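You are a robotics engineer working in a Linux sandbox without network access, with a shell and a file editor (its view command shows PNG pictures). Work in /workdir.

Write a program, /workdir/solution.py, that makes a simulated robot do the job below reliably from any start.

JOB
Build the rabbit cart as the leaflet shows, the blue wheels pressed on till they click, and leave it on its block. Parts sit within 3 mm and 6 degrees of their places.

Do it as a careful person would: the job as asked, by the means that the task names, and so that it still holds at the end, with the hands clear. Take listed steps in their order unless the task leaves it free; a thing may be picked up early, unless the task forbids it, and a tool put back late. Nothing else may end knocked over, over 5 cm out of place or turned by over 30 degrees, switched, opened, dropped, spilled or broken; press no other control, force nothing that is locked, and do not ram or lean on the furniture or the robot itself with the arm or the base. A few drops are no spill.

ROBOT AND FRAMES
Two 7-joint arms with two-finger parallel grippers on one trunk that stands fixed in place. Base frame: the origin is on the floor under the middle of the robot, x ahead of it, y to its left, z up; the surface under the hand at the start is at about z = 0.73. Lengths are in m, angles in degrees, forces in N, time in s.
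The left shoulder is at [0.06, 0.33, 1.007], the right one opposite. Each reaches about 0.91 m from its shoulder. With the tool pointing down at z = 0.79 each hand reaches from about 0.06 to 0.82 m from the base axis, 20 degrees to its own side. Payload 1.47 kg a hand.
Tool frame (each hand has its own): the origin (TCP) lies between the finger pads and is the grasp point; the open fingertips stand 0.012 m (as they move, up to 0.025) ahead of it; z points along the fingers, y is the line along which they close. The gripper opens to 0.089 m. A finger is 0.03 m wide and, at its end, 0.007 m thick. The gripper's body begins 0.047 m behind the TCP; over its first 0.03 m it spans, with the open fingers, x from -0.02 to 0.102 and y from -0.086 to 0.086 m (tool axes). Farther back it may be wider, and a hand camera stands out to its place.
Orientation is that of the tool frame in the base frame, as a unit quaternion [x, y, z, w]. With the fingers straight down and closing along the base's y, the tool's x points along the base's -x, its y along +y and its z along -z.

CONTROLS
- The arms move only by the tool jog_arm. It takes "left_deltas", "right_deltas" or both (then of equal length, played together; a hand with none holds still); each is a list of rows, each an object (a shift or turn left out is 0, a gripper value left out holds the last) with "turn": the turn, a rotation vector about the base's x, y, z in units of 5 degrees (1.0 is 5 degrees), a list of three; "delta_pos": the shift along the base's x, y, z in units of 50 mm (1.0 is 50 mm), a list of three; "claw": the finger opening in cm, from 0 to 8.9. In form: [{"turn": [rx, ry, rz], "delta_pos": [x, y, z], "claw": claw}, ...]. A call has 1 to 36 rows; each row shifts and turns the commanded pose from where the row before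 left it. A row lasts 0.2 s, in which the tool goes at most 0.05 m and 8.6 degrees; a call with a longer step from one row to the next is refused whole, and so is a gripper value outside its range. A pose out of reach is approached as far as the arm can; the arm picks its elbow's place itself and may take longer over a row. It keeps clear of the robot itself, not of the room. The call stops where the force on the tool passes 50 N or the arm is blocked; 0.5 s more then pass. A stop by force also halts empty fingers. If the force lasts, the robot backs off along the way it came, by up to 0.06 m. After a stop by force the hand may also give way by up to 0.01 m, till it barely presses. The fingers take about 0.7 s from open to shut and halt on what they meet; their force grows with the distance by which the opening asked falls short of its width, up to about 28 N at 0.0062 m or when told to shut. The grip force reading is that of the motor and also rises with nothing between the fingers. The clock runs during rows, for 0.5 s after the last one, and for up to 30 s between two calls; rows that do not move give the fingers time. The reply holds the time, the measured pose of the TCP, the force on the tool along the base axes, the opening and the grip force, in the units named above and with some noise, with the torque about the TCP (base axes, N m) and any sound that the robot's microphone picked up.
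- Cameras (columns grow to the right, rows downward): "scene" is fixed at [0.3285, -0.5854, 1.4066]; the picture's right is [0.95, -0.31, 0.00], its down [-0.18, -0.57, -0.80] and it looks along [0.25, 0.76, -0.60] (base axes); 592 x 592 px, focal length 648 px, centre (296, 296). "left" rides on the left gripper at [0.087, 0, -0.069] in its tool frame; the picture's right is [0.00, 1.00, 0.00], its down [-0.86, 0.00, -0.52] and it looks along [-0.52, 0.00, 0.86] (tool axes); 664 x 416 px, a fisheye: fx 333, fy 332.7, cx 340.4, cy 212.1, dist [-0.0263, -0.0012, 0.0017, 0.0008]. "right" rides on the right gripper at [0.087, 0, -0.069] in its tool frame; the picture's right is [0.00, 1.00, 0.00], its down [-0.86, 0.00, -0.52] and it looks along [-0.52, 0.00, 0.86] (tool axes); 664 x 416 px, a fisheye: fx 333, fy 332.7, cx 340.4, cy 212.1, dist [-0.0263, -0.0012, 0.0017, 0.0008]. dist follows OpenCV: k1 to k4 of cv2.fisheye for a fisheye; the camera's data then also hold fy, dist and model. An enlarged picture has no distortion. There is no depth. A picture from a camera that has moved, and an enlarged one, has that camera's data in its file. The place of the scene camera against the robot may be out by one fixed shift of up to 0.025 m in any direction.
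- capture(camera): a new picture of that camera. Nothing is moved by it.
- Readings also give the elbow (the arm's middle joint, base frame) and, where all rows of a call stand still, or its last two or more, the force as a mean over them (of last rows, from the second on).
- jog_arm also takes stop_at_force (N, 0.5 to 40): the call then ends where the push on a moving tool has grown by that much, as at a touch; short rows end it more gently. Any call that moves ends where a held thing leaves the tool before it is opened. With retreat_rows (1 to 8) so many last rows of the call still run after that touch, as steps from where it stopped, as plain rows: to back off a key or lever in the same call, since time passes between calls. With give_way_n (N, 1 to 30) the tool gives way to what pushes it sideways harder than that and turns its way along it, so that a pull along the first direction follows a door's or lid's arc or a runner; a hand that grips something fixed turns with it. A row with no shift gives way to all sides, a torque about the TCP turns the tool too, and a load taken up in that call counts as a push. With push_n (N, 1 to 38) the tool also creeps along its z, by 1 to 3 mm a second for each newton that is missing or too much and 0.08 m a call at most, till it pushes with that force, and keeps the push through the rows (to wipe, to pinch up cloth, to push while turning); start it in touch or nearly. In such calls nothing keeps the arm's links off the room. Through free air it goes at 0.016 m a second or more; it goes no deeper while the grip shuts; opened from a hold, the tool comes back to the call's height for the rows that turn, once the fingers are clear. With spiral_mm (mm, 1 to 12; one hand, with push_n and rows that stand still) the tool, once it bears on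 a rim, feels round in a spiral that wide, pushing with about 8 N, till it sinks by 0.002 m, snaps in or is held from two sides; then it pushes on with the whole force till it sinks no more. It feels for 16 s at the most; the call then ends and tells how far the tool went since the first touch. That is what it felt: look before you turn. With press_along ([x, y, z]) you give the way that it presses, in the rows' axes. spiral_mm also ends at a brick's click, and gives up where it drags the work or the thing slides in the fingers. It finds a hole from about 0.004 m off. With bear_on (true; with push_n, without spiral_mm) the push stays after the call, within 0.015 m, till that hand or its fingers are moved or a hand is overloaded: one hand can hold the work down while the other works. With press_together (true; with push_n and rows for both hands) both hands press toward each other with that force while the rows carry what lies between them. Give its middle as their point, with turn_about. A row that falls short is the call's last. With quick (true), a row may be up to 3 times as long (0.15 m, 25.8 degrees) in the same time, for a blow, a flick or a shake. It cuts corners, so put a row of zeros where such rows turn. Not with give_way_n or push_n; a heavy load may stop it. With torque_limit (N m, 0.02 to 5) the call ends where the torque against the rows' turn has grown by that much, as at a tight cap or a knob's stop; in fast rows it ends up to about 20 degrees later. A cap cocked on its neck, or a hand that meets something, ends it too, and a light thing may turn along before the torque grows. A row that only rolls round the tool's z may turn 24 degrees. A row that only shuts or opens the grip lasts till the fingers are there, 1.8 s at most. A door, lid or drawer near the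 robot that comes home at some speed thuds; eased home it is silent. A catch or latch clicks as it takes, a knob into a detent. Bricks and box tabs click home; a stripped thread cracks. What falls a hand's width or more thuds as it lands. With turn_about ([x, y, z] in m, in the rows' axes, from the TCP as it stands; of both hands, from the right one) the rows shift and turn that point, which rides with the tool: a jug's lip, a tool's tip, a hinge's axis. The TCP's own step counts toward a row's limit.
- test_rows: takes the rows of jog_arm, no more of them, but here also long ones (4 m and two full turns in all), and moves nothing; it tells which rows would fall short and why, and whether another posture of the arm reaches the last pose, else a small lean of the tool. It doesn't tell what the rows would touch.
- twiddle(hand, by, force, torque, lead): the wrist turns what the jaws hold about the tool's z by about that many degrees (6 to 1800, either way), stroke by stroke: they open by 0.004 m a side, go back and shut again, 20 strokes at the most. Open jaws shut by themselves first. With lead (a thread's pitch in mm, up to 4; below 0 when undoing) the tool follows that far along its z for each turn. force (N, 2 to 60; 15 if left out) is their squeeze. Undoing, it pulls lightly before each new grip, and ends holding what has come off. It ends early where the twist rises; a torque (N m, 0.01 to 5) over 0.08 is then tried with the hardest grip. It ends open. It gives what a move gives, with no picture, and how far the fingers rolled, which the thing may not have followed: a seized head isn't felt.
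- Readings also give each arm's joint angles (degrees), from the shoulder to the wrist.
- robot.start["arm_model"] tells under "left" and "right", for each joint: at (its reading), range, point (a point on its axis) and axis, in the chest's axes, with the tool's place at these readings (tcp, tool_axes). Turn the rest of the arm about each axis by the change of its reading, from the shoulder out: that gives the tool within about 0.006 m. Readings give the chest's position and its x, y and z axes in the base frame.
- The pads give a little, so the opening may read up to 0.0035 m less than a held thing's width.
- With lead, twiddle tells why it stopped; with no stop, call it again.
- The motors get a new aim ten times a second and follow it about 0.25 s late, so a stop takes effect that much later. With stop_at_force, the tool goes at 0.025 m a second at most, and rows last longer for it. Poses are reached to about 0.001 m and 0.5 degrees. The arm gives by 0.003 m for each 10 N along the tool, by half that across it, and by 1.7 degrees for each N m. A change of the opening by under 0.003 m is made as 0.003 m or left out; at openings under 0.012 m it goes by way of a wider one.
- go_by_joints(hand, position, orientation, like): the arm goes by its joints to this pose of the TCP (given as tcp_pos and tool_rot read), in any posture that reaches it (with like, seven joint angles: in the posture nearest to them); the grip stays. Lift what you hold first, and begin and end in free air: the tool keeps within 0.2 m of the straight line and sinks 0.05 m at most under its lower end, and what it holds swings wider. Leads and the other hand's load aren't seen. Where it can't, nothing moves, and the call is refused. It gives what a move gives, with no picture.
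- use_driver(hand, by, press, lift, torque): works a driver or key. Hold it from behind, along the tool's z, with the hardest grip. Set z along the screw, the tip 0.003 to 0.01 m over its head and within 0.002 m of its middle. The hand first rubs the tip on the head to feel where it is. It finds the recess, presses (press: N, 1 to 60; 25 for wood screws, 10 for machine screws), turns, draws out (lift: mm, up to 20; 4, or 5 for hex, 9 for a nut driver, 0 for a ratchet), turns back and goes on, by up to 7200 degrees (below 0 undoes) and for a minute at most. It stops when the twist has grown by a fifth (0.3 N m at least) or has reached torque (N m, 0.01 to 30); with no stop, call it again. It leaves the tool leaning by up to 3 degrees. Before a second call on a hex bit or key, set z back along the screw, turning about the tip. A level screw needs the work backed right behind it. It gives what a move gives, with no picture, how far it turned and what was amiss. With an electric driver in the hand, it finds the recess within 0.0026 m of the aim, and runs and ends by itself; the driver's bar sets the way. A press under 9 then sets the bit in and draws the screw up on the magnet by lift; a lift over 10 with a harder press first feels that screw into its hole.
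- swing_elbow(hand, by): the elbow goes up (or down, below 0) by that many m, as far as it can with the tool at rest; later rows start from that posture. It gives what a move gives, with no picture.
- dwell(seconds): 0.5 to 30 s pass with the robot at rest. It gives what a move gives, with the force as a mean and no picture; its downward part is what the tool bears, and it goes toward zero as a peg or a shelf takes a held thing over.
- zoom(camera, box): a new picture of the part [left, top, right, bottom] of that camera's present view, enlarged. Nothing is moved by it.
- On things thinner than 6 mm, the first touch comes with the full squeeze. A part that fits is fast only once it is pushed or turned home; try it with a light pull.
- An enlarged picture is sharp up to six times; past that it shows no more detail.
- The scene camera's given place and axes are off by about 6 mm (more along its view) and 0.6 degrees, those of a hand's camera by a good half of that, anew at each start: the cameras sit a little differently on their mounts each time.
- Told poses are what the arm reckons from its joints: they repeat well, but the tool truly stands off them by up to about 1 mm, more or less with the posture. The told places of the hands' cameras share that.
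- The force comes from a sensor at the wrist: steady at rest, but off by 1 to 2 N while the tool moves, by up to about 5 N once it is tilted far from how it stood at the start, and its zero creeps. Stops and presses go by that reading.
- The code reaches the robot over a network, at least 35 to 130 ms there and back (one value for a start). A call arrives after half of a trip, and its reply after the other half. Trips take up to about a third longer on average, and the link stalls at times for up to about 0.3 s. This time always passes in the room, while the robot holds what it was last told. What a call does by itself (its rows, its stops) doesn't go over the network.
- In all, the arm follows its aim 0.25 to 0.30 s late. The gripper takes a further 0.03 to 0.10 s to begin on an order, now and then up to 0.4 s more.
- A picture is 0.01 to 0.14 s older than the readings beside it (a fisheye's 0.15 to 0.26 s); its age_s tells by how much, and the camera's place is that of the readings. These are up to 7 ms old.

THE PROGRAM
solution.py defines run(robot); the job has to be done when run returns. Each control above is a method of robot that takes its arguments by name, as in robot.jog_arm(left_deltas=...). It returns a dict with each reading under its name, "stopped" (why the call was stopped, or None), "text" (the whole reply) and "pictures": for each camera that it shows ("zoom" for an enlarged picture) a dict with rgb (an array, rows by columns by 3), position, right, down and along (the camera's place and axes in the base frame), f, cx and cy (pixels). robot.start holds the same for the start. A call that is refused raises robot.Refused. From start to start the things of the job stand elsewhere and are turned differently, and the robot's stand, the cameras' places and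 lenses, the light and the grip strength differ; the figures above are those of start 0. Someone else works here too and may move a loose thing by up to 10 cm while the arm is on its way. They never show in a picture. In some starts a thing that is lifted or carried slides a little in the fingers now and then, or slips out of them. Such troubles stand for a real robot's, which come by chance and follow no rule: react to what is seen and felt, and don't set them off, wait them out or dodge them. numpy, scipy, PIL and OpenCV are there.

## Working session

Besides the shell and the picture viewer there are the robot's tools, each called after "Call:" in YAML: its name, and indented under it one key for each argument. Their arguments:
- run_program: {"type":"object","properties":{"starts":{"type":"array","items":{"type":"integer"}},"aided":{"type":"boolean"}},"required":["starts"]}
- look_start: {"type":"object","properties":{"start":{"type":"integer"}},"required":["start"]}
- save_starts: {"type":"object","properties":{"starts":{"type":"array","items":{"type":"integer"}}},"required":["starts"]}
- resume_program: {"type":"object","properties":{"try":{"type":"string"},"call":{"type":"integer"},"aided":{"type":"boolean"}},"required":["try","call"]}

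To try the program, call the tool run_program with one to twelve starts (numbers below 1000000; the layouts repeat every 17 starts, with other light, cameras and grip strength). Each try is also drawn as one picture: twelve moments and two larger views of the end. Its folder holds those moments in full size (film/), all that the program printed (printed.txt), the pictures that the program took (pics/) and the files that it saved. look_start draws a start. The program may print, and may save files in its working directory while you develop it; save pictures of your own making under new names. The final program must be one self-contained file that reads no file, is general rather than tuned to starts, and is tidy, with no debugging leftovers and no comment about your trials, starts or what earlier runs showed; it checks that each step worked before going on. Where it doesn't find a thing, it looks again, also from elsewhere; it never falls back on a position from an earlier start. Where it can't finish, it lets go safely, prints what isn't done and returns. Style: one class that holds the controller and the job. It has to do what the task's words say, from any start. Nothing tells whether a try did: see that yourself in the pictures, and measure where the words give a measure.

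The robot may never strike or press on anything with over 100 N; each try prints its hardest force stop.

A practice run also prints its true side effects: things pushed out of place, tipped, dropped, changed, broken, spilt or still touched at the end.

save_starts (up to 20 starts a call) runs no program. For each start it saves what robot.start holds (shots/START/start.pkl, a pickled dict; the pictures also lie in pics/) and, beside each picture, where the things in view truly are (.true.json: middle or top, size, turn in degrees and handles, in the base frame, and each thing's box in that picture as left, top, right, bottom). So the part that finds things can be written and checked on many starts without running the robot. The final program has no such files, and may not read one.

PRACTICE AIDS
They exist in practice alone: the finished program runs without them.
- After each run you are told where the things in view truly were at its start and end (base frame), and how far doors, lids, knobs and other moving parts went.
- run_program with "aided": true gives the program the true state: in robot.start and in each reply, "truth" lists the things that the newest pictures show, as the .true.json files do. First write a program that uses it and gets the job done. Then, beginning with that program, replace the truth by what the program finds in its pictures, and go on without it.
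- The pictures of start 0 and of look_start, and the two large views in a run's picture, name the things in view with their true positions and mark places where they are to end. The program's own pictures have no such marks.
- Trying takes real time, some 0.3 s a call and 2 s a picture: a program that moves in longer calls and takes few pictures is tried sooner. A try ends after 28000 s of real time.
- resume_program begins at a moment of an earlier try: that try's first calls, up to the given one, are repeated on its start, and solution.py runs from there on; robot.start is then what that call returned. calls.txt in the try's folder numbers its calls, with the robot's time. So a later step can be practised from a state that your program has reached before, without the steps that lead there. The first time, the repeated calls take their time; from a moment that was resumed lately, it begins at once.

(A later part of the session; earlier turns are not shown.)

View /workdir/runs/061_start202/film.png

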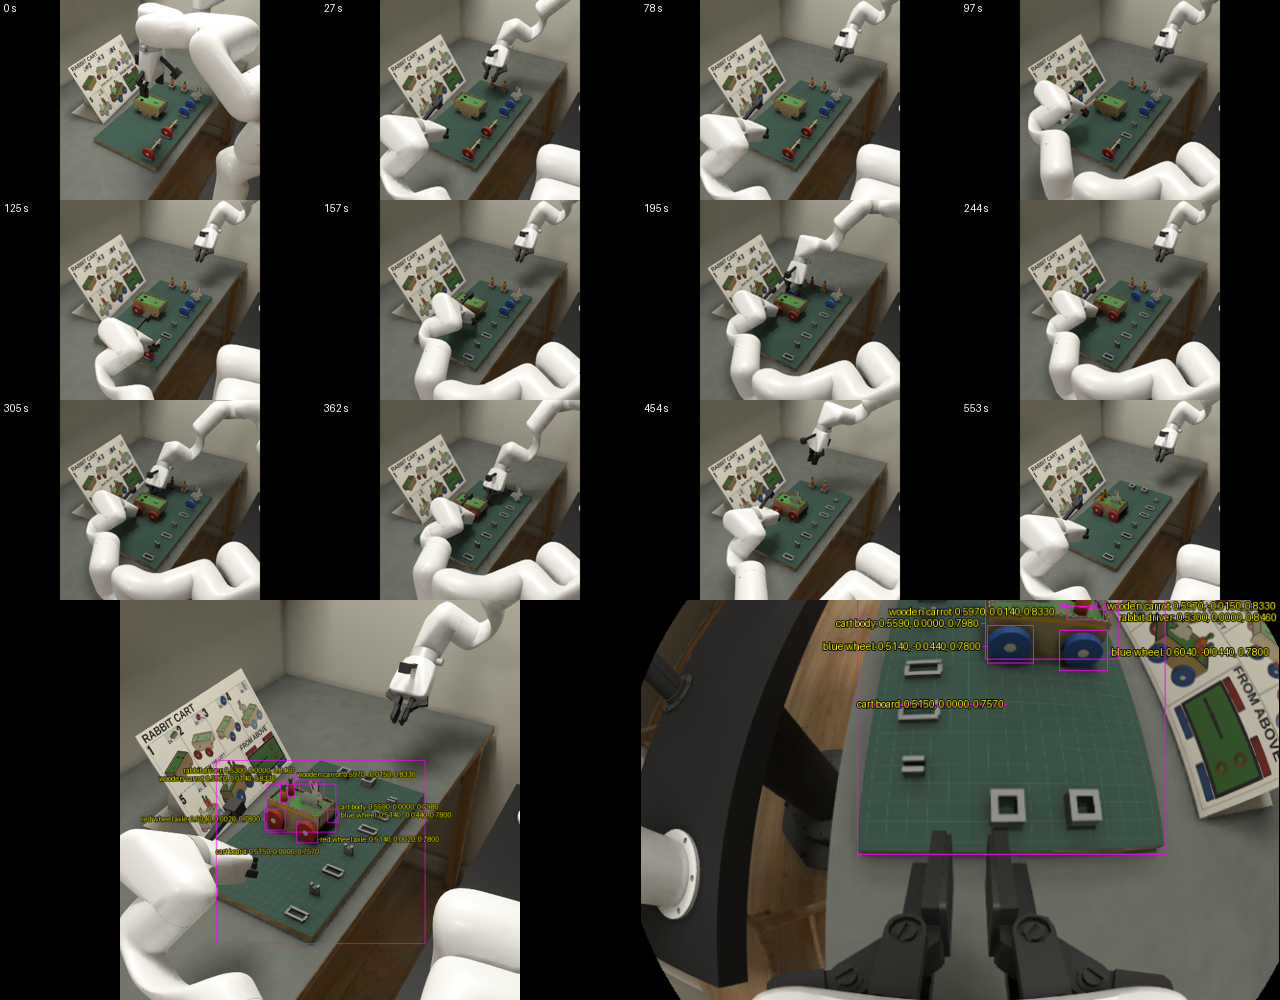

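```bash
cd /workdir; sed -n 900,1290p solution.py
```

```text
    def settle(self, hand, goal, tip=(0, 0, 0), tolerance=0.6):
        """Corrects the pose till a point of the tool is within `tolerance` mm of where the goal has it.

        The arm's aim moves in steps of about a millimetre, so smaller errors are taken up by turning.
        """
        for _ in range(8):
            tool = self.tool(hand)
            rotation = turn_between(tool, goal)
            rotation *= abs(rotation) > 0.9
            lever = tool[:3, :3] @ tip
            shift = mapped(goal, tip) - mapped(tool, tip) - np.cross(np.radians(rotation), lever)
            miss = shift * (abs(shift) / MM > tolerance)
            if not rotation.any() and not miss.any():
                return
            if np.linalg.norm(shift) > 0.03 or np.linalg.norm(rotation) > 8:
                break
            if not rotation.any() and abs(miss).max() < 0.7 * MM and np.linalg.norm(lever) > 0.04:
                shift, rotation = np.zeros(3), np.degrees(np.cross(lever, miss)) / (lever @ lever)
            self.call("jog_arm", **{f"{hand}_deltas": [self.row(hand, shift, rotation), {}, {}]})
        tool = self.tool(hand)
        if np.linalg.norm(mapped(goal, tip) - mapped(tool, tip)) > 4 * MM or abs(turn_between(tool, goal)).max() > 3:
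            raise RuntimeError(f"the {hand} hand did not get where it was sent")

    def claw(self, hand, *widths):
        """Takes the fingers through some openings; as a stop halts them, the last one is then asked for again."""
        rows = [{"claw": width / 10} for width in widths] + [{}]
        if self.call("jog_arm", **{f"{hand}_deltas": rows})["stopped"]:
            self.call("jog_arm", **{f"{hand}_deltas": rows[-2:]})

    def reaches(self, hand, pose):
        """Whether the arm can follow to a pose from above, and a little beyond it."""
        beyond = shifted(pose, 0.02 * unit(pose[:3, 3] - self.shoulder(hand)))
        rows = self.rows(hand, [shifted(pose, 0.07 * Z), pose, beyond], 0.2, 30)
        return "fall short" not in self.robot.test_rows(**{f"{hand}_deltas": rows})["text"]

    def travel(self, hand, goal):
        """Goes up, across and down to a pose, as low as keeps the hand and its load clear of everything.

        A load is raised only as far as each half of the way needs. If it has slid in the fingers, it may touch down
        early; the hand then ends a little above that.
        """
        load = self.held if self.held and self.held.hand == hand else None
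        points, start = self.obstacles(load and load.part), self.tool(hand)

        def clear(pose):
            for sag in np.linspace(0, FITTING[load.part.kind].sag * MM, 3) if load else ():
                hull, carried = SHAPES[load.part.kind].hull, shifted(pose @ load.grip, -sag * Z)
                if mapped(carried, hull.corners)[:, 2].min() < 5 * MM or touches([hull], carried, points, 0.012):
                    return False
            return hand_fits(pose, self.width(hand), points, 0.01)

        line, path = between(start, goal, self.bearing(hand), 0.015, 8), [start]
        for end in [line[len(line) // 2], goal] if load else [goal]:
            for level in np.arange(0, 0.24, 0.015):
                up, over = (shifted(pose, Z * max(level - pose[2, 3], 0)) for pose in (path[-1], end))
                if clear(up) and all(map(clear, between(up, over, self.bearing(hand), 0.015, 8)[::-1])):
                    break
            path += [up, over]
        if not self.move(hand, *path[1:]):
            raise RuntimeError(f"the {hand} hand met something on its way")
        if over[2, 3] > goal[2, 3] and not self.feel(hand, goal, 5):
            self.move(hand, shifted(self.tool(hand), 0.03 * Z), step=0.01)
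            if not load:
                raise RuntimeError(f"the {hand} hand met something on its way down")
        elif np.linalg.norm(self.tool(hand)[:3, 3] - goal[:3, 3]) > 3 * MM:
            self.settle(hand, goal)

    def take_posture(self, hand, pose):
        told = inverse(self.to_board[hand]) @ pose
        self.call("go_by_joints", hand=hand, position=told[:3, 3].tolist(), like=REST_JOINTS[hand],
                  orientation=Rotation.from_matrix(told[:3, :3]).as_quat().tolist())

    def park(self, hand):
        """Takes a hand to its end of the board, from where it overlooks the mat."""
        pose = frame(tool_axes(-90 * SIDE[hand], 50), (-0.05, 0.33 * SIDE[hand], 0.18))
        if np.linalg.norm(self.tool(hand)[:3, 3] - pose[:3, 3]) > 0.02:
            try:
                self.travel(hand, pose)
            except RuntimeError:
                self.move(hand, shifted(self.tool(hand), 0.05 * Z))
            self.take_posture(hand, pose)
        if abs(self.width(hand) - NARROW) > 3:
            self.claw(hand, NARROW)

    # ------------------------------------------------------------ seeing

    def photograph(self, hand, pixel, half):
        lens, tool = self.lens[hand], self.tool(hand)
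        half = np.minimum(half, lens.size / 2)
        pixel = np.clip(pixel, half, lens.size - half)
        picture = self.robot.zoom(camera=hand, box=[int(v) for v in (*(pixel - half), *(pixel + half))])
        picture = picture["pictures"]["zoom"]
        in_tool = self.mount[hand] @ inverse(self.told(hand)) @ camera_of(picture)
        view = make_view(picture, tool @ in_tool, self.cast[hand])
        view.in_tool, self.cast[hand] = in_tool, view.cast
        view.hands = [Record(pieces=hand_pieces(round(self.width(name))), pose=self.tool(name)) for name in HANDS]
        return view

    def look(self, hand, centre, size, doubt=1.0):
        """An enlarged picture of the space round a point; the mat's grid tells where the hand truly is."""
        lens = self.lens[hand]
        local = mapped(inverse(self.tool(hand) @ lens.camera), centre)
        view = self.photograph(hand, lens.middle + lens.f * np.radians(angle_between(local, Z)) * unit(local[:2]),
                               lens.f * np.arctan(size / 2 / np.linalg.norm(local)))
        if size > WIDE:
            fit_camera(view, board_sightings, [0.016, 0.008, 0.004, 0.002], 3 * MM * doubt, 0.15 * doubt)
        view.located = fit_camera(view, grid_sightings, [3 * MM, 2 * MM, MM], doubt * MM, 0.15 * doubt)
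        drift = (view.camera @ inverse(view.in_tool) - self.tool(hand))[:3, 3]
        self.to_board[hand] = shifted(self.to_board[hand], drift)
        view.hands[HANDS.index(hand)].pose = self.tool(hand)
        self.carry()
        return view

    def find_board(self, hand):
        """Sets the board's frame from the mat's outline in the hand's whole field of view."""
        lens = self.lens[hand]
        view = self.photograph(hand, lens.middle, lens.size)
        mask = cv2.morphologyEx(np.uint8(view.likeness["mat"] > 0.5), cv2.MORPH_OPEN, np.ones((5, 5), np.uint8))
        _, labels, stats, _ = cv2.connectedComponentsWithStats(mask)
        if len(stats) < 2:
            return False
        directions = rays(view, np.argwhere(labels == 1 + stats[1:, cv2.CC_STAT_AREA].argmax())[:, ::-1])
        points = view.camera[:3, 3] - directions * (view.camera[2, 3] / directions[:, 2:])
        (x, y), (across, along), angle = cv2.minAreaRect(np.float32(points[:, :2]))
        angle = (angle + 90 * (across > along) + 90) % 180 - 90
        view.camera = inverse(frame(turn(Z, angle), (x, y, 0))) @ view.camera
        view.hands = [Record(pieces=view.hands[HANDS.index(hand)].pieces, pose=view.camera @ inverse(view.in_tool))]
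        if not fit_camera(view, board_sightings, [0.03, 0.015, 0.008, 0.004, 0.002], 0.02, 1):
            return False
        self.align(hand, view.camera @ inverse(view.in_tool))
        return True

    def align(self, hand, tool):
        """Sets the board's frame, which is level, from where the tool is seen in it."""
        rotation = turn(Z, turn_between(self.told(hand), tool)[2])
        self.to_board[hand] = frame(rotation, tool[:3, 3] - rotation @ self.told(hand)[:3, 3])

    def calibrate(self, hand):
        """Works out how the camera sits on the hand from a picture that shows the fingers before the grid."""
        self.claw(hand, 40)
        for lean, x in ((45, 0.02), (35, 0.05), (52, 0.0)):
            self.move(hand, frame(tool_axes(-90 * SIDE[hand], lean), (x, 0.15 * SIDE[hand], 0.14)))
            self.look(hand, (0, 0.06 * SIDE[hand], 0), 0.45, 2.5)
            view = self.look(hand, mapped(self.tool(hand), 0.01 * Z), 0.1, 2.5)
            view.hands = []
            fingers = finger_pieces(self.width(hand))
            starts = [Record(pieces=fingers, pose=shifted(self.tool(hand), depth * view.camera[:3, 2]))
                      for depth in (0, 0.008, 0.016)]
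            pose, agreement, _ = max((fit_thing(start, [view], self.fixtures, 10 * MM, 8 * MM, 0.3)
                                      for start in starts), key=lambda fit: fit[1])
            if view.located and agreement > 0.52:
                self.align(hand, pose)
                self.mount[hand] = inverse(self.tool(hand)) @ view.camera @ inverse(view.in_tool)
                return
        raise RuntimeError(f"the {hand} camera does not show its fingers clearly")

    def set_up(self):
        """Brings the arms into their working posture, finds the board and calibrates the cameras."""
        for hand in sorted(HANDS, key=lambda name: SIDE[name] * self.told(name)[1, 3]):
            self.take_posture(hand, self.to_board[hand] @ frame(tool_axes(-90 * SIDE[hand], 40),
                                                                (0.5, 0.3 * SIDE[hand], 1.0)))
            self.claw(hand, NARROW)
        for hand in HANDS:
            for shift in ((0.05, 0, 0.06), (0.05, -0.08 * SIDE[hand], 0.03), (-0.1, 0.12 * SIDE[hand], 0.03), None):
                if self.find_board(hand):
                    break
                if shift is None:
                    raise RuntimeError("the board is not in sight")
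                self.move(hand, shifted(self.tool(hand), shift))
        for hand in HANDS:
            self.park(OTHER[hand])
            self.calibrate(hand)

    def overlook(self, hand, outlooks):
        """Wide pictures of the board from a hand, which then goes back to its end of it."""
        side, views = SIDE[hand], []
        for heading, lean, (x, y, z), (centre_x, centre_y), size in outlooks:
            self.move(hand, frame(tool_axes(heading * side, lean), (x, y * side, z)))
            views.append(self.look(hand, (centre_x, centre_y * side, 0), size))
        self.park(hand)
        return [view for view in views if view.located]

    def refit(self, part, views, reaches=(2, 6), hidden_will_do=False):
        """Updates a part's pose from pictures; tells whether they show it about where it was."""
        held = self.holds(part)
        axes = self.tool(self.held.hand)[:3, :3] if held else np.eye(3)
        shift, tilt = np.array([(1, 0.15, 1), (0.2, 1, 0.2)] if held else np.ones((2, 3)))
        fits = []
        for reach in reaches:
            expected = shift * reach * MM / 2, tilt * reach, axes
            fits.append(fit_thing(part, views, self.things(part), reach * MM, *expected))
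            if fits[-1][1] > convincing(part.kind) + 0.2:
                break
        pose, agreement, tried = max(fits, key=lambda fit: fit[1])
        if agreement < convincing(part.kind) or tried < 30:
            return hidden_will_do and fits[0][2] < 30
        self.put(part, pose)
        return True

    def holds(self, part):
        return self.held is not None and self.held.part is part

    def put(self, part, pose):
        """Notes a part's new pose; what is on the body goes along with it."""
        if part is self.body:
            for rider in [other for other in self.parts if self.on_cart(other) and not self.holds(other)]:
                rider.pose = pose @ inverse(part.pose) @ rider.pose
        part.pose = pose
        if self.holds(part):
            self.held.grip = inverse(self.tool(self.held.hand)) @ pose
            self.carry()

    def survey(self):
        """Brings the list of parts up to date; for those not found it looks again from elsewhere.

        Loose parts are searched for first, as they may hide those on the cart.
        """
        views = [view for hand in HANDS for view in self.overlook(hand, OUTLOOKS)]
        doubtful = sorted((part for part in self.parts if not self.refit(part, views)), key=self.on_cart)
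        for part in doubtful:
            if not self.refit(part, views):
                self.parts = [other for other in self.parts if other is not part]
                self.search_parts(views)
        if not (len(self.parts) == len(PLACES) if doubtful else self.search_parts(views)):
            self.search_parts(views + [view for hand in HANDS for view in self.overlook(hand, FURTHER_OUTLOOKS)])
        if not self.of_kind("body"):
            raise RuntimeError("the body is not in sight")
        self.body = self.of_kind("body")[0]
        self.block = next((item.pose for item in self.fixtures if item.kind == "body holder"), None)
        if self.block is None or (abs(self.body_shift()) > (15, 3, 3)).any():
            raise RuntimeError("the body is not on its block")

    def body_shift(self):
        """How far the body stands from the middle of its block, in mm."""
        return mapped(inverse(self.block), self.body.pose[:3, 3]) / MM

    def search_parts(self, views):
        """Searches the pictures for the parts that are missing from the list; tells whether it is full."""
        for kind in MARKS:
            while len(self.of_kind(kind)) < sum(place.kind == kind for place in PLACES):
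                pose = search(kind, views, self.things())
                if pose is None:
                    break
                self.parts.append(thing(kind, pose))
                self.fixtures += holder_of(self.parts[-1]) if self.block is None else []
        return len(self.parts) == len(PLACES)

    def of_kind(self, kind):
        return [part for part in self.parts if part.kind == kind]

    def watch(self, hands, part, centre, size):
        """Looks at a part and at the body from some hands."""
        views = [self.look(hand, centre, size) for hand in hands]
        if np.linalg.norm(middle(self.body) - centre) < 0.12:
            if not self.refit(self.body, views, (3, 10), hidden_will_do=True):
                raise RuntimeError("the body is not where it was expected")
        if not self.refit(part, views, hidden_will_do=self.holds(part)):
            pose = search(part.kind, views, self.things(part), near=part.pose)
            if pose is None:
                raise RuntimeError(f"the {part.kind} is not where it was expected")
            self.put(part, pose)

    # ------------------------------------------------------------ planning

    def seat(self, place):
        """Where the leaflet has a place, as the body stands now."""
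        return self.body.pose @ place.pose

    def target(self, place):
        """Where a part is to go: to its seat, though a blue wheel goes as far as its axle takes it."""
        pose = self.seat(place)
        if place.kind == "wheel":
            way = pose[:3, 2]
            pose = shifted(pose, way * ((self.axle_at(place).pose[:3, 3] - pose[:3, 3]) @ way - WHEEL_TRACK))
        return pose

    def axle_at(self, place):
        hole = mapped(self.body.pose, place.pose[:3, 3] * (1, 0, 1))
        return min(self.of_kind("axle"), key=lambda axle: np.linalg.norm(middle(axle) - hole))

    def entered(self, part, place):
        if part.kind != place.kind or part.kind == "body" or part.kind == "wheel" and not self.of_kind("axle"):
            return False
        offset = offset_from(part, self.target(place))
        return -8 < offset.gap < place.entry - 1 and offset.miss < 6 and offset.angle < 25

    def on_cart(self, part):
        return any(self.entered(part, place) for place in PLACES)

    def occupant(self, place):
        return next((part for part in self.parts if self.entered(part, place)), None)

    def trespass(self, hand, tools):
        """How far a hand, or its wrist, goes into the other hand's room."""
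        sideways = (np.array([tools[..., 1, 3], wrist_of(tools)[..., 1]]) - self.block[1, 3]) * SIDE[hand]
        return np.maximum(-sideways.min(0) - 0.04, 0)

    def stance(self, hand, part, pose, picking, style=None):
        """What each grasp costs, in each roll, for picking a part up at a pose or for putting it there.

        A style is given for fitting the part; the other hand helps with that and needs its room.
        A rabbit that stands on its edge is taken only by its faces, as any other grip would topple it.
        Tool poses close to one at which a pick has failed cost more.
        """
        options, turns = grasps(part.kind), rolls(part.kind, pose)
        tools = turns[None] @ np.array([grasp.pose for grasp in options])[:, None]
        tips = np.einsum("rij,gkj->grki", turns[:, :3, :3], [grasp.tips for grasp in options]) + pose[:3, 3]
        x, y, z = np.moveaxis(tools[..., :3, :3], -1, 0)
        facing, lean = turn(Z, self.bearing(hand))[:, 0], np.degrees(np.arccos(np.clip(-z[..., 2], -1, 1)))
        forward, trespass = unit(x + z * x[..., 2:]) @ facing, self.trespass(hand, tools)
        costs = (np.maximum(lean - 40, 0) / 12 + np.maximum(-forward - 0.3, 0) * 4 + (x[..., 2] < -0.1)
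                 + np.maximum(-z @ facing - 0.2, 0) * 5 + trespass * 30)
        if picking:
            costs += abs(y[..., 2]) * 8 + [[grasp.dislike] for grasp in options]
            costs += np.linalg.norm(pose[:2, 3] - self.block[:2, 3])
            for failed in self.failed_picks:
                costs += 6 * (np.linalg.norm((tools - failed) * (1, 1, 1, 10), axis=(-2, -1)) < 0.5)
            if part.kind == "rabbit" and abs(pose[2, 1]) < 0.2:
                costs[[grasp.width > THIN for grasp in options]] = np.inf
        if style is not None:
            style = self.block[:3, :3] @ tool_axes(style[0] * SIDE[hand], style[1])
            alike = (np.einsum("grij,ij->gr", tools[..., :3, :3], style) - 1) / 2
            costs += (0.005 if picking else 0.07) * np.degrees(np.arccos(np.clip(alike, 0.5, 1)))
            costs[trespass > 0.02] = np.inf
        possible = ((lean < 72) & (forward > -0.9) & (tips[..., 2] > ground(tips)).all(-1)
                    & within_reach(self.shoulder(hand), tools))
        return Record(hand=hand, part=part, pose=pose, turns=turns, picking=picking, checked=set(), reached={},
                      costs=np.where(possible, costs, np.inf))

    def usable(self, stance, grasp, roll, others):
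        """Whether the hand can come down to a grasp, shut or open there, and go up again."""
        tool, own = stance.turns[roll] @ grasp.pose, skin_of([thing(stance.part.kind, stance.pose)])
        opening = grasp.opening if stance.picking else grasp.width + 8
        if not (all(hand_fits(shifted(tool, lift * Z), opening, points, 0.8 * MM)
                    for lift in (0, 0.008, 0.016, 0.028, 0.04, 0.06) for points in (own, others))
                and hand_fits(tool, grasp.width, others, 0.5 * MM) and hand_fits(tool, grasp.width + 3, own, 0)):
            return False
        if (grasp.key, roll) not in stance.reached:
            stance.reached[grasp.key, roll] = len(stance.reached) < 40 and self.reaches(stance.hand, tool)
        return stance.reached[grasp.key, roll]

    def plan(self, start, end):
        """The best grasp that suits two stances, or None; grasps are checked only when their turn comes."""
        options, others = grasps(start.part.kind), self.obstacles(start.part)
        while True:
            totals = start.costs.min(1) + end.costs.min(1)
            g = totals.argmin()
            if totals[g] > WORST_COST:
                return None
            for stance in (start, end):
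                roll = stance.costs[g].argmin()
                if (g, roll) not in stance.checked and not self.usable(stance, options[g], roll, others):
                    stance.costs[g, roll] = np.inf
                    break
                stance.checked.add((g, roll))
            else:
                tool, last = (stance.turns[stance.costs[g].argmin()] @ options[g].pose for stance in (start, end))
                return Record(part=start.part, hand=start.hand, grasp=options[g], cost=totals[g], goal=end.pose,
                              tool=tool, last=last)

    def first_leg(self, routes):
        """The plan that begins the cheapest route that can be taken; a route's legs are pairs of stances."""
        def least_cost(route):
            return sum((start.costs.min(1) + end.costs.min(1)).min() for start, end in route)

        best, lowest = None, WORST_COST
        for route in sorted(routes, key=least_cost):
            if least_cost(route) < lowest:
                plans = list(takewhile(bool, (self.plan(*leg) for leg in route)))
                if len(plans) == len(route) and least_cost(route) < lowest:
                    best, lowest = plans[0], least_cost(route)
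        return best

    def free_poses(self, hand, part, rotations):
        """Ways to lay a part on roomy pieces of the mat, those near a hand first."""
        points = skin_of(self.things(part)[1:])
        spots = np.array(list(product(np.arange(-0.1, 0.09, 0.015), np.arange(-0.21, 0.22, 0.015))))
        room = cKDTree(points[:, :2]).query(spots)[0]
        chosen = []
        for k in np.argsort(0.1 * np.linalg.norm(spots - self.shoulder(hand)[:2], axis=1) - np.minimum(room, 0.065)):
            if room[k] > 0.035 and all(np.linalg.norm(spots[k] - spot) > 0.04 for spot in chosen):
                chosen.append(spots[k])
        poses = [resting(part.kind, rotation, spot) for spot in chosen[:8] for rotation in rotations]
        return [pose for pose in poses if not touches([SHAPES[part.kind].hull], pose, points, 8 * MM)]

    def fitting_stances(self, place, part):
        """For each hand that may do it, the stance in which a part is put into its place."""
        goal = before(self.seat(place), place, place.stages[-1])
        return {hand: self.stance(hand, part, goal, False, place.style) for hand in place.hands}
```

```bash
cd /workdir; sed -n 1290,1700p solution.py
```

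```text
    def direct_plan(self, place, parts):
        return self.first_leg([[(self.stance(hand, part, part.pose, True, place.style), end)] for part in parts
                               for hand, end in self.fitting_stances(place, part).items()])

    def detour_plan(self, place, part):
        """A plan that lays a part down so that it can then be fitted, or else just takes it into the open."""
        starts = [self.stance(hand, part, part.pose, True) for hand in HANDS]
        routes, rests = [], [turn(Z, yaw) @ rest for rest in RESTS[part.kind] for yaw in (0, 90, 180, 270)]
        for hand, end in self.fitting_stances(place, part).items():
            for pose in self.free_poses(hand, part, rests):
                fitting = self.stance(hand, part, pose, True, place.style), end
                routes += [[(start, self.stance(start.hand, part, pose, False)), fitting] for start in starts]
        return self.first_leg(routes) or self.first_leg(
            [[(start, self.stance(start.hand, part, pose, False))] for start in starts
             for pose in self.free_poses(start.hand, part, [part.pose[:3, :3]])
             if np.linalg.norm(pose[:3, 3] - part.pose[:3, 3]) > 0.04])

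    # ------------------------------------------------------------ handling

    def pick(self, plan):
        """Takes hold of a part, after another look at it from close by."""
        hand, part, grasp = plan.hand, plan.part, plan.grasp
        self.failed_picks.append(plan.tool)
        self.claw(hand, grasp.opening)
        planned = thing(part.kind, part.pose)
        self.travel(hand, shifted(plan.tool, 0.045 * Z))
        self.watch([hand], part, middle(part), 0.17)
        rotation = (swing(planned.pose[:3, 2], part.pose[:3, 2]) if part.kind in ROUND
                    else part.pose[:3, :3] @ planned.pose[:3, :3].T)
        moved = middle(part) - middle(planned)
        if np.linalg.norm(moved) > 8 * MM or np.trace(rotation) < 1 + 2 * np.cos(np.radians(10)):
            raise RuntimeError(f"the {part.kind} has moved")
        pivot = plan.tool[:3, 3]
        tool = shifted(plan.tool, middle(part) + rotation @ (pivot - middle(planned)) - pivot)
        self.move(hand, shifted(tool, 0.04 * Z))
        if not self.feel(hand, tool, 5) and self.tool(hand)[2, 3] > tool[2, 3] + 2 * MM:
            raise RuntimeError(f"the fingers met something above the {part.kind}")
        self.settle(hand, tool)
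        self.claw(hand, grasp.width + 2.5, grasp.width - 1, 0)
        if not -4.5 < self.width(hand) - grasp.width < 3.5:
            self.claw(hand, grasp.opening)
            raise RuntimeError(f"the fingers did not close on the {part.kind} as planned")
        self.failed_picks.pop()
        self.held = Record(hand=hand, part=part, grip=inverse(self.tool(hand)) @ part.pose, width=self.width(hand),
                           axes=plan.last[:3, :3], aim=None)

    def tool_for(self, pose):
        """The tool pose that brings the held part to a pose; a round part keeps its planned roll."""
        rotation = self.held.axes @ self.held.grip[:3, :3]
        rotation = swing(rotation[:, 2], pose[:3, 2]) @ rotation if self.held.part.kind in ROUND else pose[:3, :3]
        return frame(rotation, pose[:3, 3]) @ inverse(self.held.grip)

    def lift(self):
        hand, part = self.held.hand, self.held.part
        shift = way_out(part, self.things(part), self.tool(hand), self.held.width)
        if shift.any():
            self.feel(hand, shifted(self.tool(hand), shift), 3)
        if not self.move(hand, shifted(self.tool(hand), 0.035 * Z), step=0.01):
            raise RuntimeError(f"the {part.kind} is caught")

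    def let_go(self):
        """Opens the fingers and draws them up till they could shut without catching anything."""
        hand, width, self.held = self.held.hand, self.held.width, None
        self.claw(hand, min(width + 9, 89))
        poses, points = [shifted(self.tool(hand), lift * Z) for lift in np.arange(0.05, 0.12, 0.01)], self.obstacles()
        self.move(hand, next((pose for pose in poses if hand_fits(pose, 0, points, 6 * MM)), poses[-1]), step=0.012)

    def set_down(self, pose):
        hand, part = self.held.hand, self.held.part
        self.travel(hand, shifted(self.tool_for(pose), 0.015 * Z))
        self.watch([hand], part, middle(part), 0.16)
        self.move(hand, shifted(self.tool_for(pose), 0.01 * Z))
        self.feel(hand, self.tool_for(pose), 3)
        self.let_go()

    def put_aside(self):
        """Lays the held part on a free piece of the mat, unless it has entered its place."""
        hand, part = self.held.hand, self.held.part
        if not self.on_cart(part):
            points = self.obstacles(part)
            self.held.axes = self.tool(hand)[:3, :3]
            for pose in self.free_poses(hand, part, [part.pose[:3, :3]]):
                if hand_fits(self.tool_for(pose), self.held.width + 9, points, MM):
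                    return self.set_down(pose)
        return self.let_go()

    def aim(self, place):
        """Where a part is steered to; a blue wheel's axle may be tipped up by the red wheel's weight."""
        pose = self.target(place)
        if place.kind == "wheel":
            rise = (mapped(self.axle_at(place).pose, TIP["axle"]) - pose[:3, 3])[2] / MM
            pose = shifted(pose, np.clip(rise - 1.2, -0.3, 1) * MM * Z)
        return pose

    def line_up(self, place, hands, gap, bias):
        """Moves and looks in turns till the held part stands in line, `gap` mm before its place.

        A part that has entered keeps its aim, as it takes the light body along with every correction.
        """
        hand, part = self.held.hand, self.held.part
        for turns in range(5):
            if gap > place.entry or self.held.aim is None:
                self.held.aim = self.aim(place)
            pose = shifted(before(self.held.aim, place, gap), bias)
            miss = (mapped(pose, TIP[part.kind]) - mapped(part.pose, TIP[part.kind])) / MM
            if (abs(miss) < np.add(place.play, 0.1 * turns)).all() and offset_from(part, pose).angle < 1.8:
                return
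            goal = self.tool_for(pose)
            if not self.feel(hand, goal):
                return
            self.settle(hand, goal, mapped(self.held.grip, TIP[part.kind]), place.play)
            self.watch_entry(place, hands)

    def watch_entry(self, place, hands):
        part = self.held.part
        if part.kind == "wheel":
            self.watch_axle(place)
        self.watch(hands, part, (2 * middle(part) + mapped(self.target(place), SHAPES[part.kind].centre)) / 3, 0.2)

    def watch_axle(self, place):
        axle = self.axle_at(place)
        self.watch(["left"], axle, mapped(axle.pose, 0.015 * Z), 0.2)

    def feel_for_slot(self, place):
        """Pushes on if the rabbit's tab, which has little play, only rubs in its slot.

        If it stands on the rim, it circles there under a light push till it sinks; only a grip on the rabbit's
        faces is firm enough for that.
        """
        hand, gap = self.held.hand, offset_from(self.held.part, self.target(place)).gap
        if place.slack < gap < place.entry - 2.5:
            self.feel(hand, shifted(self.tool(hand), -gap * MM * Z), 5)
        elif gap > place.slack and self.held.width < THIN:
            self.call("jog_arm", **{f"{hand}_deltas": [{}, {}]}, push_n=4, spiral_mm=3, press_along=[0, 0, -1])

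    def insert(self, place, hands):
        """Guides the held part into its place stage by stage, and backs off where it does not go in."""
        hand, part = self.held.hand, self.held.part
        if self.entered(part, place):
            self.watch_entry(place, hands)
            gap = offset_from(part, self.target(place)).gap
            stages = place.stages[sum(stage > gap for stage in place.stages[1:-1]):]
        else:
            self.lift()
            self.travel(hand, shifted(self.tool_for(before(self.target(place), place, place.stages[0])), 0.014 * Z))
            self.watch_entry(place, hands)
            stages = place.stages[1:]
        stage = misses = 0
        while stage + 1 < len(stages):
            pose = self.target(place)
            way = pose[:3, :3] @ WAY_IN[part.kind]
            last = self.tool_for(before(pose, place, stages[-1] + place.slack))
            if not hand_fits(last, self.held.width, self.obstacles(part), -0.5 * MM):
                raise RuntimeError(f"the {part.kind} has slid too far in the fingers")
            sideways = ((0, 0), (0, 1), (0, -1), (1, 0), (-1, 0), (0, 2), (0, -2))[misses]
            self.line_up(place, hands, stages[stage], pose[:3, :2] @ sideways * 1.5 * place.play * MM)
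            gap = offset_from(part, self.target(place)).gap
            free = self.feel(hand, shifted(self.tool(hand), (gap - stages[stage + 1]) * MM * way), 3)
            if part.kind == "rabbit" and not free:
                self.feel_for_slot(place)
            self.watch_entry(place, hands)
            if offset_from(part, self.target(place)).gap < stages[stage + 1] + place.slack:
                stage += 1
                continue
            misses += 1
            gap = offset_from(part, pose).gap
            self.move(hand, shifted(self.tool(hand), min(gap - stages[stage], -3) * MM * way), step=4 * MM)
            if misses == 7:
                raise RuntimeError(f"the {part.kind} does not go in")
            self.watch_entry(place, hands)
        self.let_go()

    # ------------------------------------------------------------ pressing a wheel on

    def touch_cap(self, hand, place, wheel):
        """Sets the shut fingertips against a wheel's cap; gives the point of them that touches.

        An axle is pushed on till its wheel has the right distance from the body.
        """
        way, lean = self.body.pose[:3, 1] * -SIDE[hand], 45
        nose = np.array([15.2, 0, finger_reach(0) + 0.2]) * MM
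        self.claw(hand, 0)

        def pose(gap, pitch):
            axes = self.body.pose[:3, :3] @ turn(Y, -pitch) @ tool_axes(-90 * SIDE[hand], lean)
            hub = self.seat(place)[:3, 3]
            return frame(axes, hub + ((wheel.pose[:3, 3] - hub) @ way - 6 * MM - gap) * way - axes @ nose)

        pitch = next((pitch for pitch in (0, 10, 20, 30) if self.reaches(hand, pose(0, pitch))), 30)
        self.travel(hand, pose(0.02, pitch))
        self.watch([hand], wheel, wheel.pose[:3, 3] + 0.02 * way, 0.2)
        if wheel.kind == "wheel" and not self.on_axle(wheel, place):
            raise RuntimeError("the wheel has come off its axle")
        spare = (self.body.pose[:3, 3] - wheel.pose[:3, 3]) @ way - WHEEL_TRACK / 2
        self.move(hand, pose(5 * MM, pitch), step=0.01)
        self.settle(hand, pose(5 * MM, pitch), nose)
        self.feel(hand, pose(-spare * (wheel.kind == "axle"), pitch), 3)
        return nose

    def on_axle(self, wheel, place):
        offset = offset_from(wheel, self.target(place))
        return offset.gap < 7.5 and offset.miss < 3 and offset.angle < 25

    def press(self, nose, shifts, most):
        """Squeezes an axle and its blue wheel between both hands' fingertips; tells whether it clicked.

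        The arms bend under the load, so each step also steers the fingertips, which are to end `shifts` away.
        The push stops growing when a hand is pushed aside or anything but the other hand bears it.
        """
        way = {hand: self.body.pose[:3, 1] * -SIDE[hand] for hand in HANDS}
        goal = {hand: mapped(self.tool(hand), nose) + shifts[hand] + SPRING_BACK * self.to_board[hand][:3, 0]
                for hand in HANDS}
        zero = {hand: self.force(hand) for hand in HANDS}

        def error(hand):
            return goal[hand] - mapped(self.tool(hand), nose)

        def load(hand):
            return zero[hand] - self.force(hand)

        def step(push):
            rows = {}
            for hand in HANDS:
                advance = (np.clip(0.6 * (push - load(hand) @ way[hand]), -4, 2.5) * MM
                           + 0.35 * (error(OTHER[hand]) - error(hand)) @ way[hand])
                rows[f"{hand}_deltas"] = [self.row(hand, 0.7 * error(hand) + advance * way[hand]), {}, {}]
            return self.call("jog_arm", **rows)

        def amiss():
            return (np.linalg.norm(sum(map(load, HANDS))) > 5
                    or max(np.linalg.norm(np.cross(load(hand), way[hand])) for hand in HANDS) > 4.5
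                    or sum(error(hand) @ way[hand] for hand in HANDS) < -6 * MM)

        for push in range(2, most + 1, 2):
            reply = step(push)
            clicked = "snap" in reply.get("heard", "")
            if clicked or reply["stopped"] or amiss():
                break
        for push in [*range(int(min(load(hand) @ way[hand] for hand in HANDS)) - 2, 3, -3), 3, 3, 3, 2]:
            step(push)
        self.call("jog_arm", **{f"{hand}_deltas": [self.row(hand, -4 * MM * way[hand])] * 4 + [{}] for hand in HANDS})
        return clicked

    # ------------------------------------------------------------ the job

    def candidates(self, place):
        """The parts that may go into a place: one that has entered it, else one that lies about, else any."""
        taken = [self.occupant(other) for other in PLACES[:PLACES.index(place)] if other.kind == place.kind]
        loose = [part for part in self.of_kind(place.kind) if not any(part is other for other in taken)]
        if not loose:
            raise RuntimeError(f"no {place.kind} is in sight")
        holders = [item.pose[:2, 3] for item in self.fixtures if item.kind == f"{place.kind} holder"]
        astray = [part for part in loose if all(np.linalg.norm(part.pose[:2, 3] - spot) > 0.02 for spot in holders)]
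        return [part for part in loose if self.entered(part, place)] or astray or loose

    def choose(self, place):
        """A plan that brings a part into its place; a part that lies awkwardly is first laid down better."""
        parts = self.candidates(place)
        for _ in range(4):
            plan = self.direct_plan(place, parts)
            if plan:
                return plan
            for hand in HANDS:
                self.park(hand)
            plan = next(filter(None, (self.detour_plan(place, part) for part in parts)), None)
            if not plan:
                break
            self.pick(plan)
            self.lift()
            self.set_down(plan.goal)
            self.watch([plan.hand], plan.part, middle(plan.part), 0.2)
            self.park(plan.hand)
        raise RuntimeError(f"the {place.kind} lies where it cannot be gripped")

    def stand_by(self, hand):
        """Takes a hand to where its camera looks across the deck."""
        side = SIDE[hand]
        self.travel(hand, frame(tool_axes(-90 * side, 60), self.block[:3, 3] + (-0.03, 0.16 * side, 0.11)))

    def fit_part(self, place):
        """Puts a part in; for those that go in from above, the other hand's camera helps."""
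        plan = self.choose(place)
        other, hands = OTHER[plan.hand], [plan.hand] if place.kind == "axle" else HANDS
        if other in hands and not self.trespass(plan.hand, np.array([plan.tool, plan.last])).any():
            self.stand_by(other)
        else:
            self.park(other)
        self.pick(plan)
        self.insert(place, hands)
        self.watch(hands, plan.part, middle(plan.part), 0.2)

    def mount_wheel(self, place):
        """Backs the axle with the left hand, slides a blue wheel on with the right, and presses it home.

        A wheel that is home already is only held lightly. Either way the cart ends in the middle of its block.
        """
        axle, wheel, plan = self.axle_at(place), self.occupant(place), None
        most = 4 if self.done(place) else 32
        if wheel is None or not self.on_axle(wheel, place):
            plan = self.choose(place)
            wheel = plan.part
        self.touch_cap("left", place, axle)
        self.watch_axle(place)
        if plan:
            self.pick(plan)
            self.insert(place, ["right"])
            wheel.pose = turned(wheel.pose, turn(self.body.pose[:3, 0], DROOP), wheel.pose[:3, 3])
        nose = self.touch_cap("right", place, wheel)
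        along, across = self.body.pose[:3, :2].T
        shifts, ends = {}, {}
        for hand, part in (("left", axle), ("right", wheel)):
            seat = frame(turn(X, 90 * SIDE[hand]), place.pose[:3, 3] * (1, -SIDE[hand], 1))
            ends[hand] = self.block @ seat
            shifts[hand] = ((ends[hand] - self.body.pose @ seat)[:3, 3] @ along * along
                            + (ends[hand] - part.pose)[:3, 3] @ across * across)
        if self.press(nose, shifts, most):
            self.clicked.add(place.name)
        self.put(self.body, self.block)
        for hand, part in (("left", axle), ("right", wheel)):
            part.pose = ends[hand]
            self.watch([hand], part, part.pose[:3, 3] - 0.02 * SIDE[hand] * across, 0.2)
        self.stand_by("left")

    def done(self, place):
        if self.block is None:
            return False
        if place.kind == "body":
            return (abs(self.body_shift()) < (2, 3, 3)).all()
        part = self.occupant(place)
        if part is None:
            return False
        offset = offset_from(part, self.target(place))
        if place.kind == "axle":
            return offset.gap < 7
        if place.kind == "wheel":
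            return offset.gap < (1.6 if place.name in self.clicked else 0.3)
        return np.hypot(offset.gap, offset.miss) < 2.7 and offset.angle < 5.5

    def undone(self):
        return [place for place in PLACES if not self.done(place)]

    def make_safe(self):
        """Empties the hands and takes them clear of the cart."""
        with suppress(RuntimeError, self.robot.Refused):
            if self.held:
                self.put_aside()
        with suppress(RuntimeError, self.robot.Refused):
            if self.held:
                self.let_go()
        for hand in HANDS:
            with suppress(RuntimeError, self.robot.Refused):
                self.park(hand)

    def build(self):
        """Works through the leaflet; after a mishap, and at the end, the whole board is looked over again."""
        self.set_up()
        troubles = Counter()
        for _ in range(ATTEMPTS):
            try:
                self.make_safe()
                self.survey()
                if not self.undone():
                    return
                for _ in PLACES:
                    for place in self.undone()[:1]:
                        if place.kind in ("wheel", "body"):
                            self.mount_wheel(place if place.kind == "wheel" else FRONT_WHEEL)
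                        else:
                            self.fit_part(place)
                        if not self.done(place):
                            raise RuntimeError(f"{place.name} is not in place yet")
            except (RuntimeError, self.robot.Refused) as trouble:
                print(f"Mishap: {trouble}.")
                troubles[str(trouble)] += 1
                if troubles[str(trouble)] == REPEATS:
                    break
        self.make_safe()


def run(robot):
    builder = CartBuilder(robot)
    try:
        builder.build()
    except (RuntimeError, robot.Refused) as trouble:
        print(f"Stopped: {trouble}.")
    missing = [place.name for place in builder.undone()]
    print("Not done: " + ", ".join(missing) + "." if missing else "The rabbit cart is built.")
```

```bash
cd /workdir; python - <<'E'
import ast,re,collections
src=open('solution.py').read()
t=ast.parse(src)
defs=[]
for n in ast.walk(t):
    if isinstance(n,(ast.FunctionDef,ast.ClassDef)): defs.append(n.name)
for n in t.body:
    if isinstance(n,ast.Assign):
        for x in n.targets:
            defs+= [y.id for y in ast.walk(x) if isinstance(y,ast.Name)]
    if isinstance(n,(ast.Import,ast.ImportFrom)):
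        defs+=[(a.asname or a.name) for a in n.names]
use=collections.Counter()
for n in ast.walk(t):
    if isinstance(n,ast.Name) and isinstance(n.ctx,ast.Load): use[n.id]+=1
    if isinstance(n,ast.Attribute): use[n.attr]+=1
print('unused:',[d for d in defs if not use[d]])
for f in ast.walk(t):
    if isinstance(f,ast.FunctionDef):
        st={n.id for n in ast.walk(f) if isinstance(n,ast.Name) and isinstance(n.ctx,ast.Store)}|{a.arg for a in f.args.args}
        ld={n.id for n in ast.walk(f) if isinstance(n,ast.Name) and isinstance(n.ctx,ast.Load)}
        if st-ld-{'_','self'}: print(f.name, st-ld-{'_','self'})
print('classes',[n.name for n in t.body if isinstance(n,ast.ClassDef)], 'maxlen',max(map(len,src.splitlines())))
print(re.findall(r'.*(?:open\(|truth|pickle|imwrite|\.save|trial|debug|TODO).*',src))
print(re.findall(r'.*print\(.*',src))
E
md5sum solution.py; cp solution.py /tmp/solution_061.py; ls runs/061_start208 runs/061_start208/film
```

```text
unused: ['run', '__init__']
grid_sightings {'depth'}
classes ['CartBuilder'] maxlen 118
[]
['                print(f"Mishap: {trouble}.")', '        print(f"Stopped: {trouble}.")', '    print("Not done: " + ", ".join(missing) + "." if missing else "The rabbit cart is built.")']
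771be6f0ef74859b42209583be4bcdb4  solution.py
runs/061_start208:
calls.txt
film
film.png
pics
printed.txt
solution.py

runs/061_start208/film:
00_0s.png
01_25s.png
02_44s.png
03_93s.png
04_119s.png
05_141s.png
06_182s.png
07_215s.png
08_268s.png
09_331s.png
10_394s.png
11_465s.png
```

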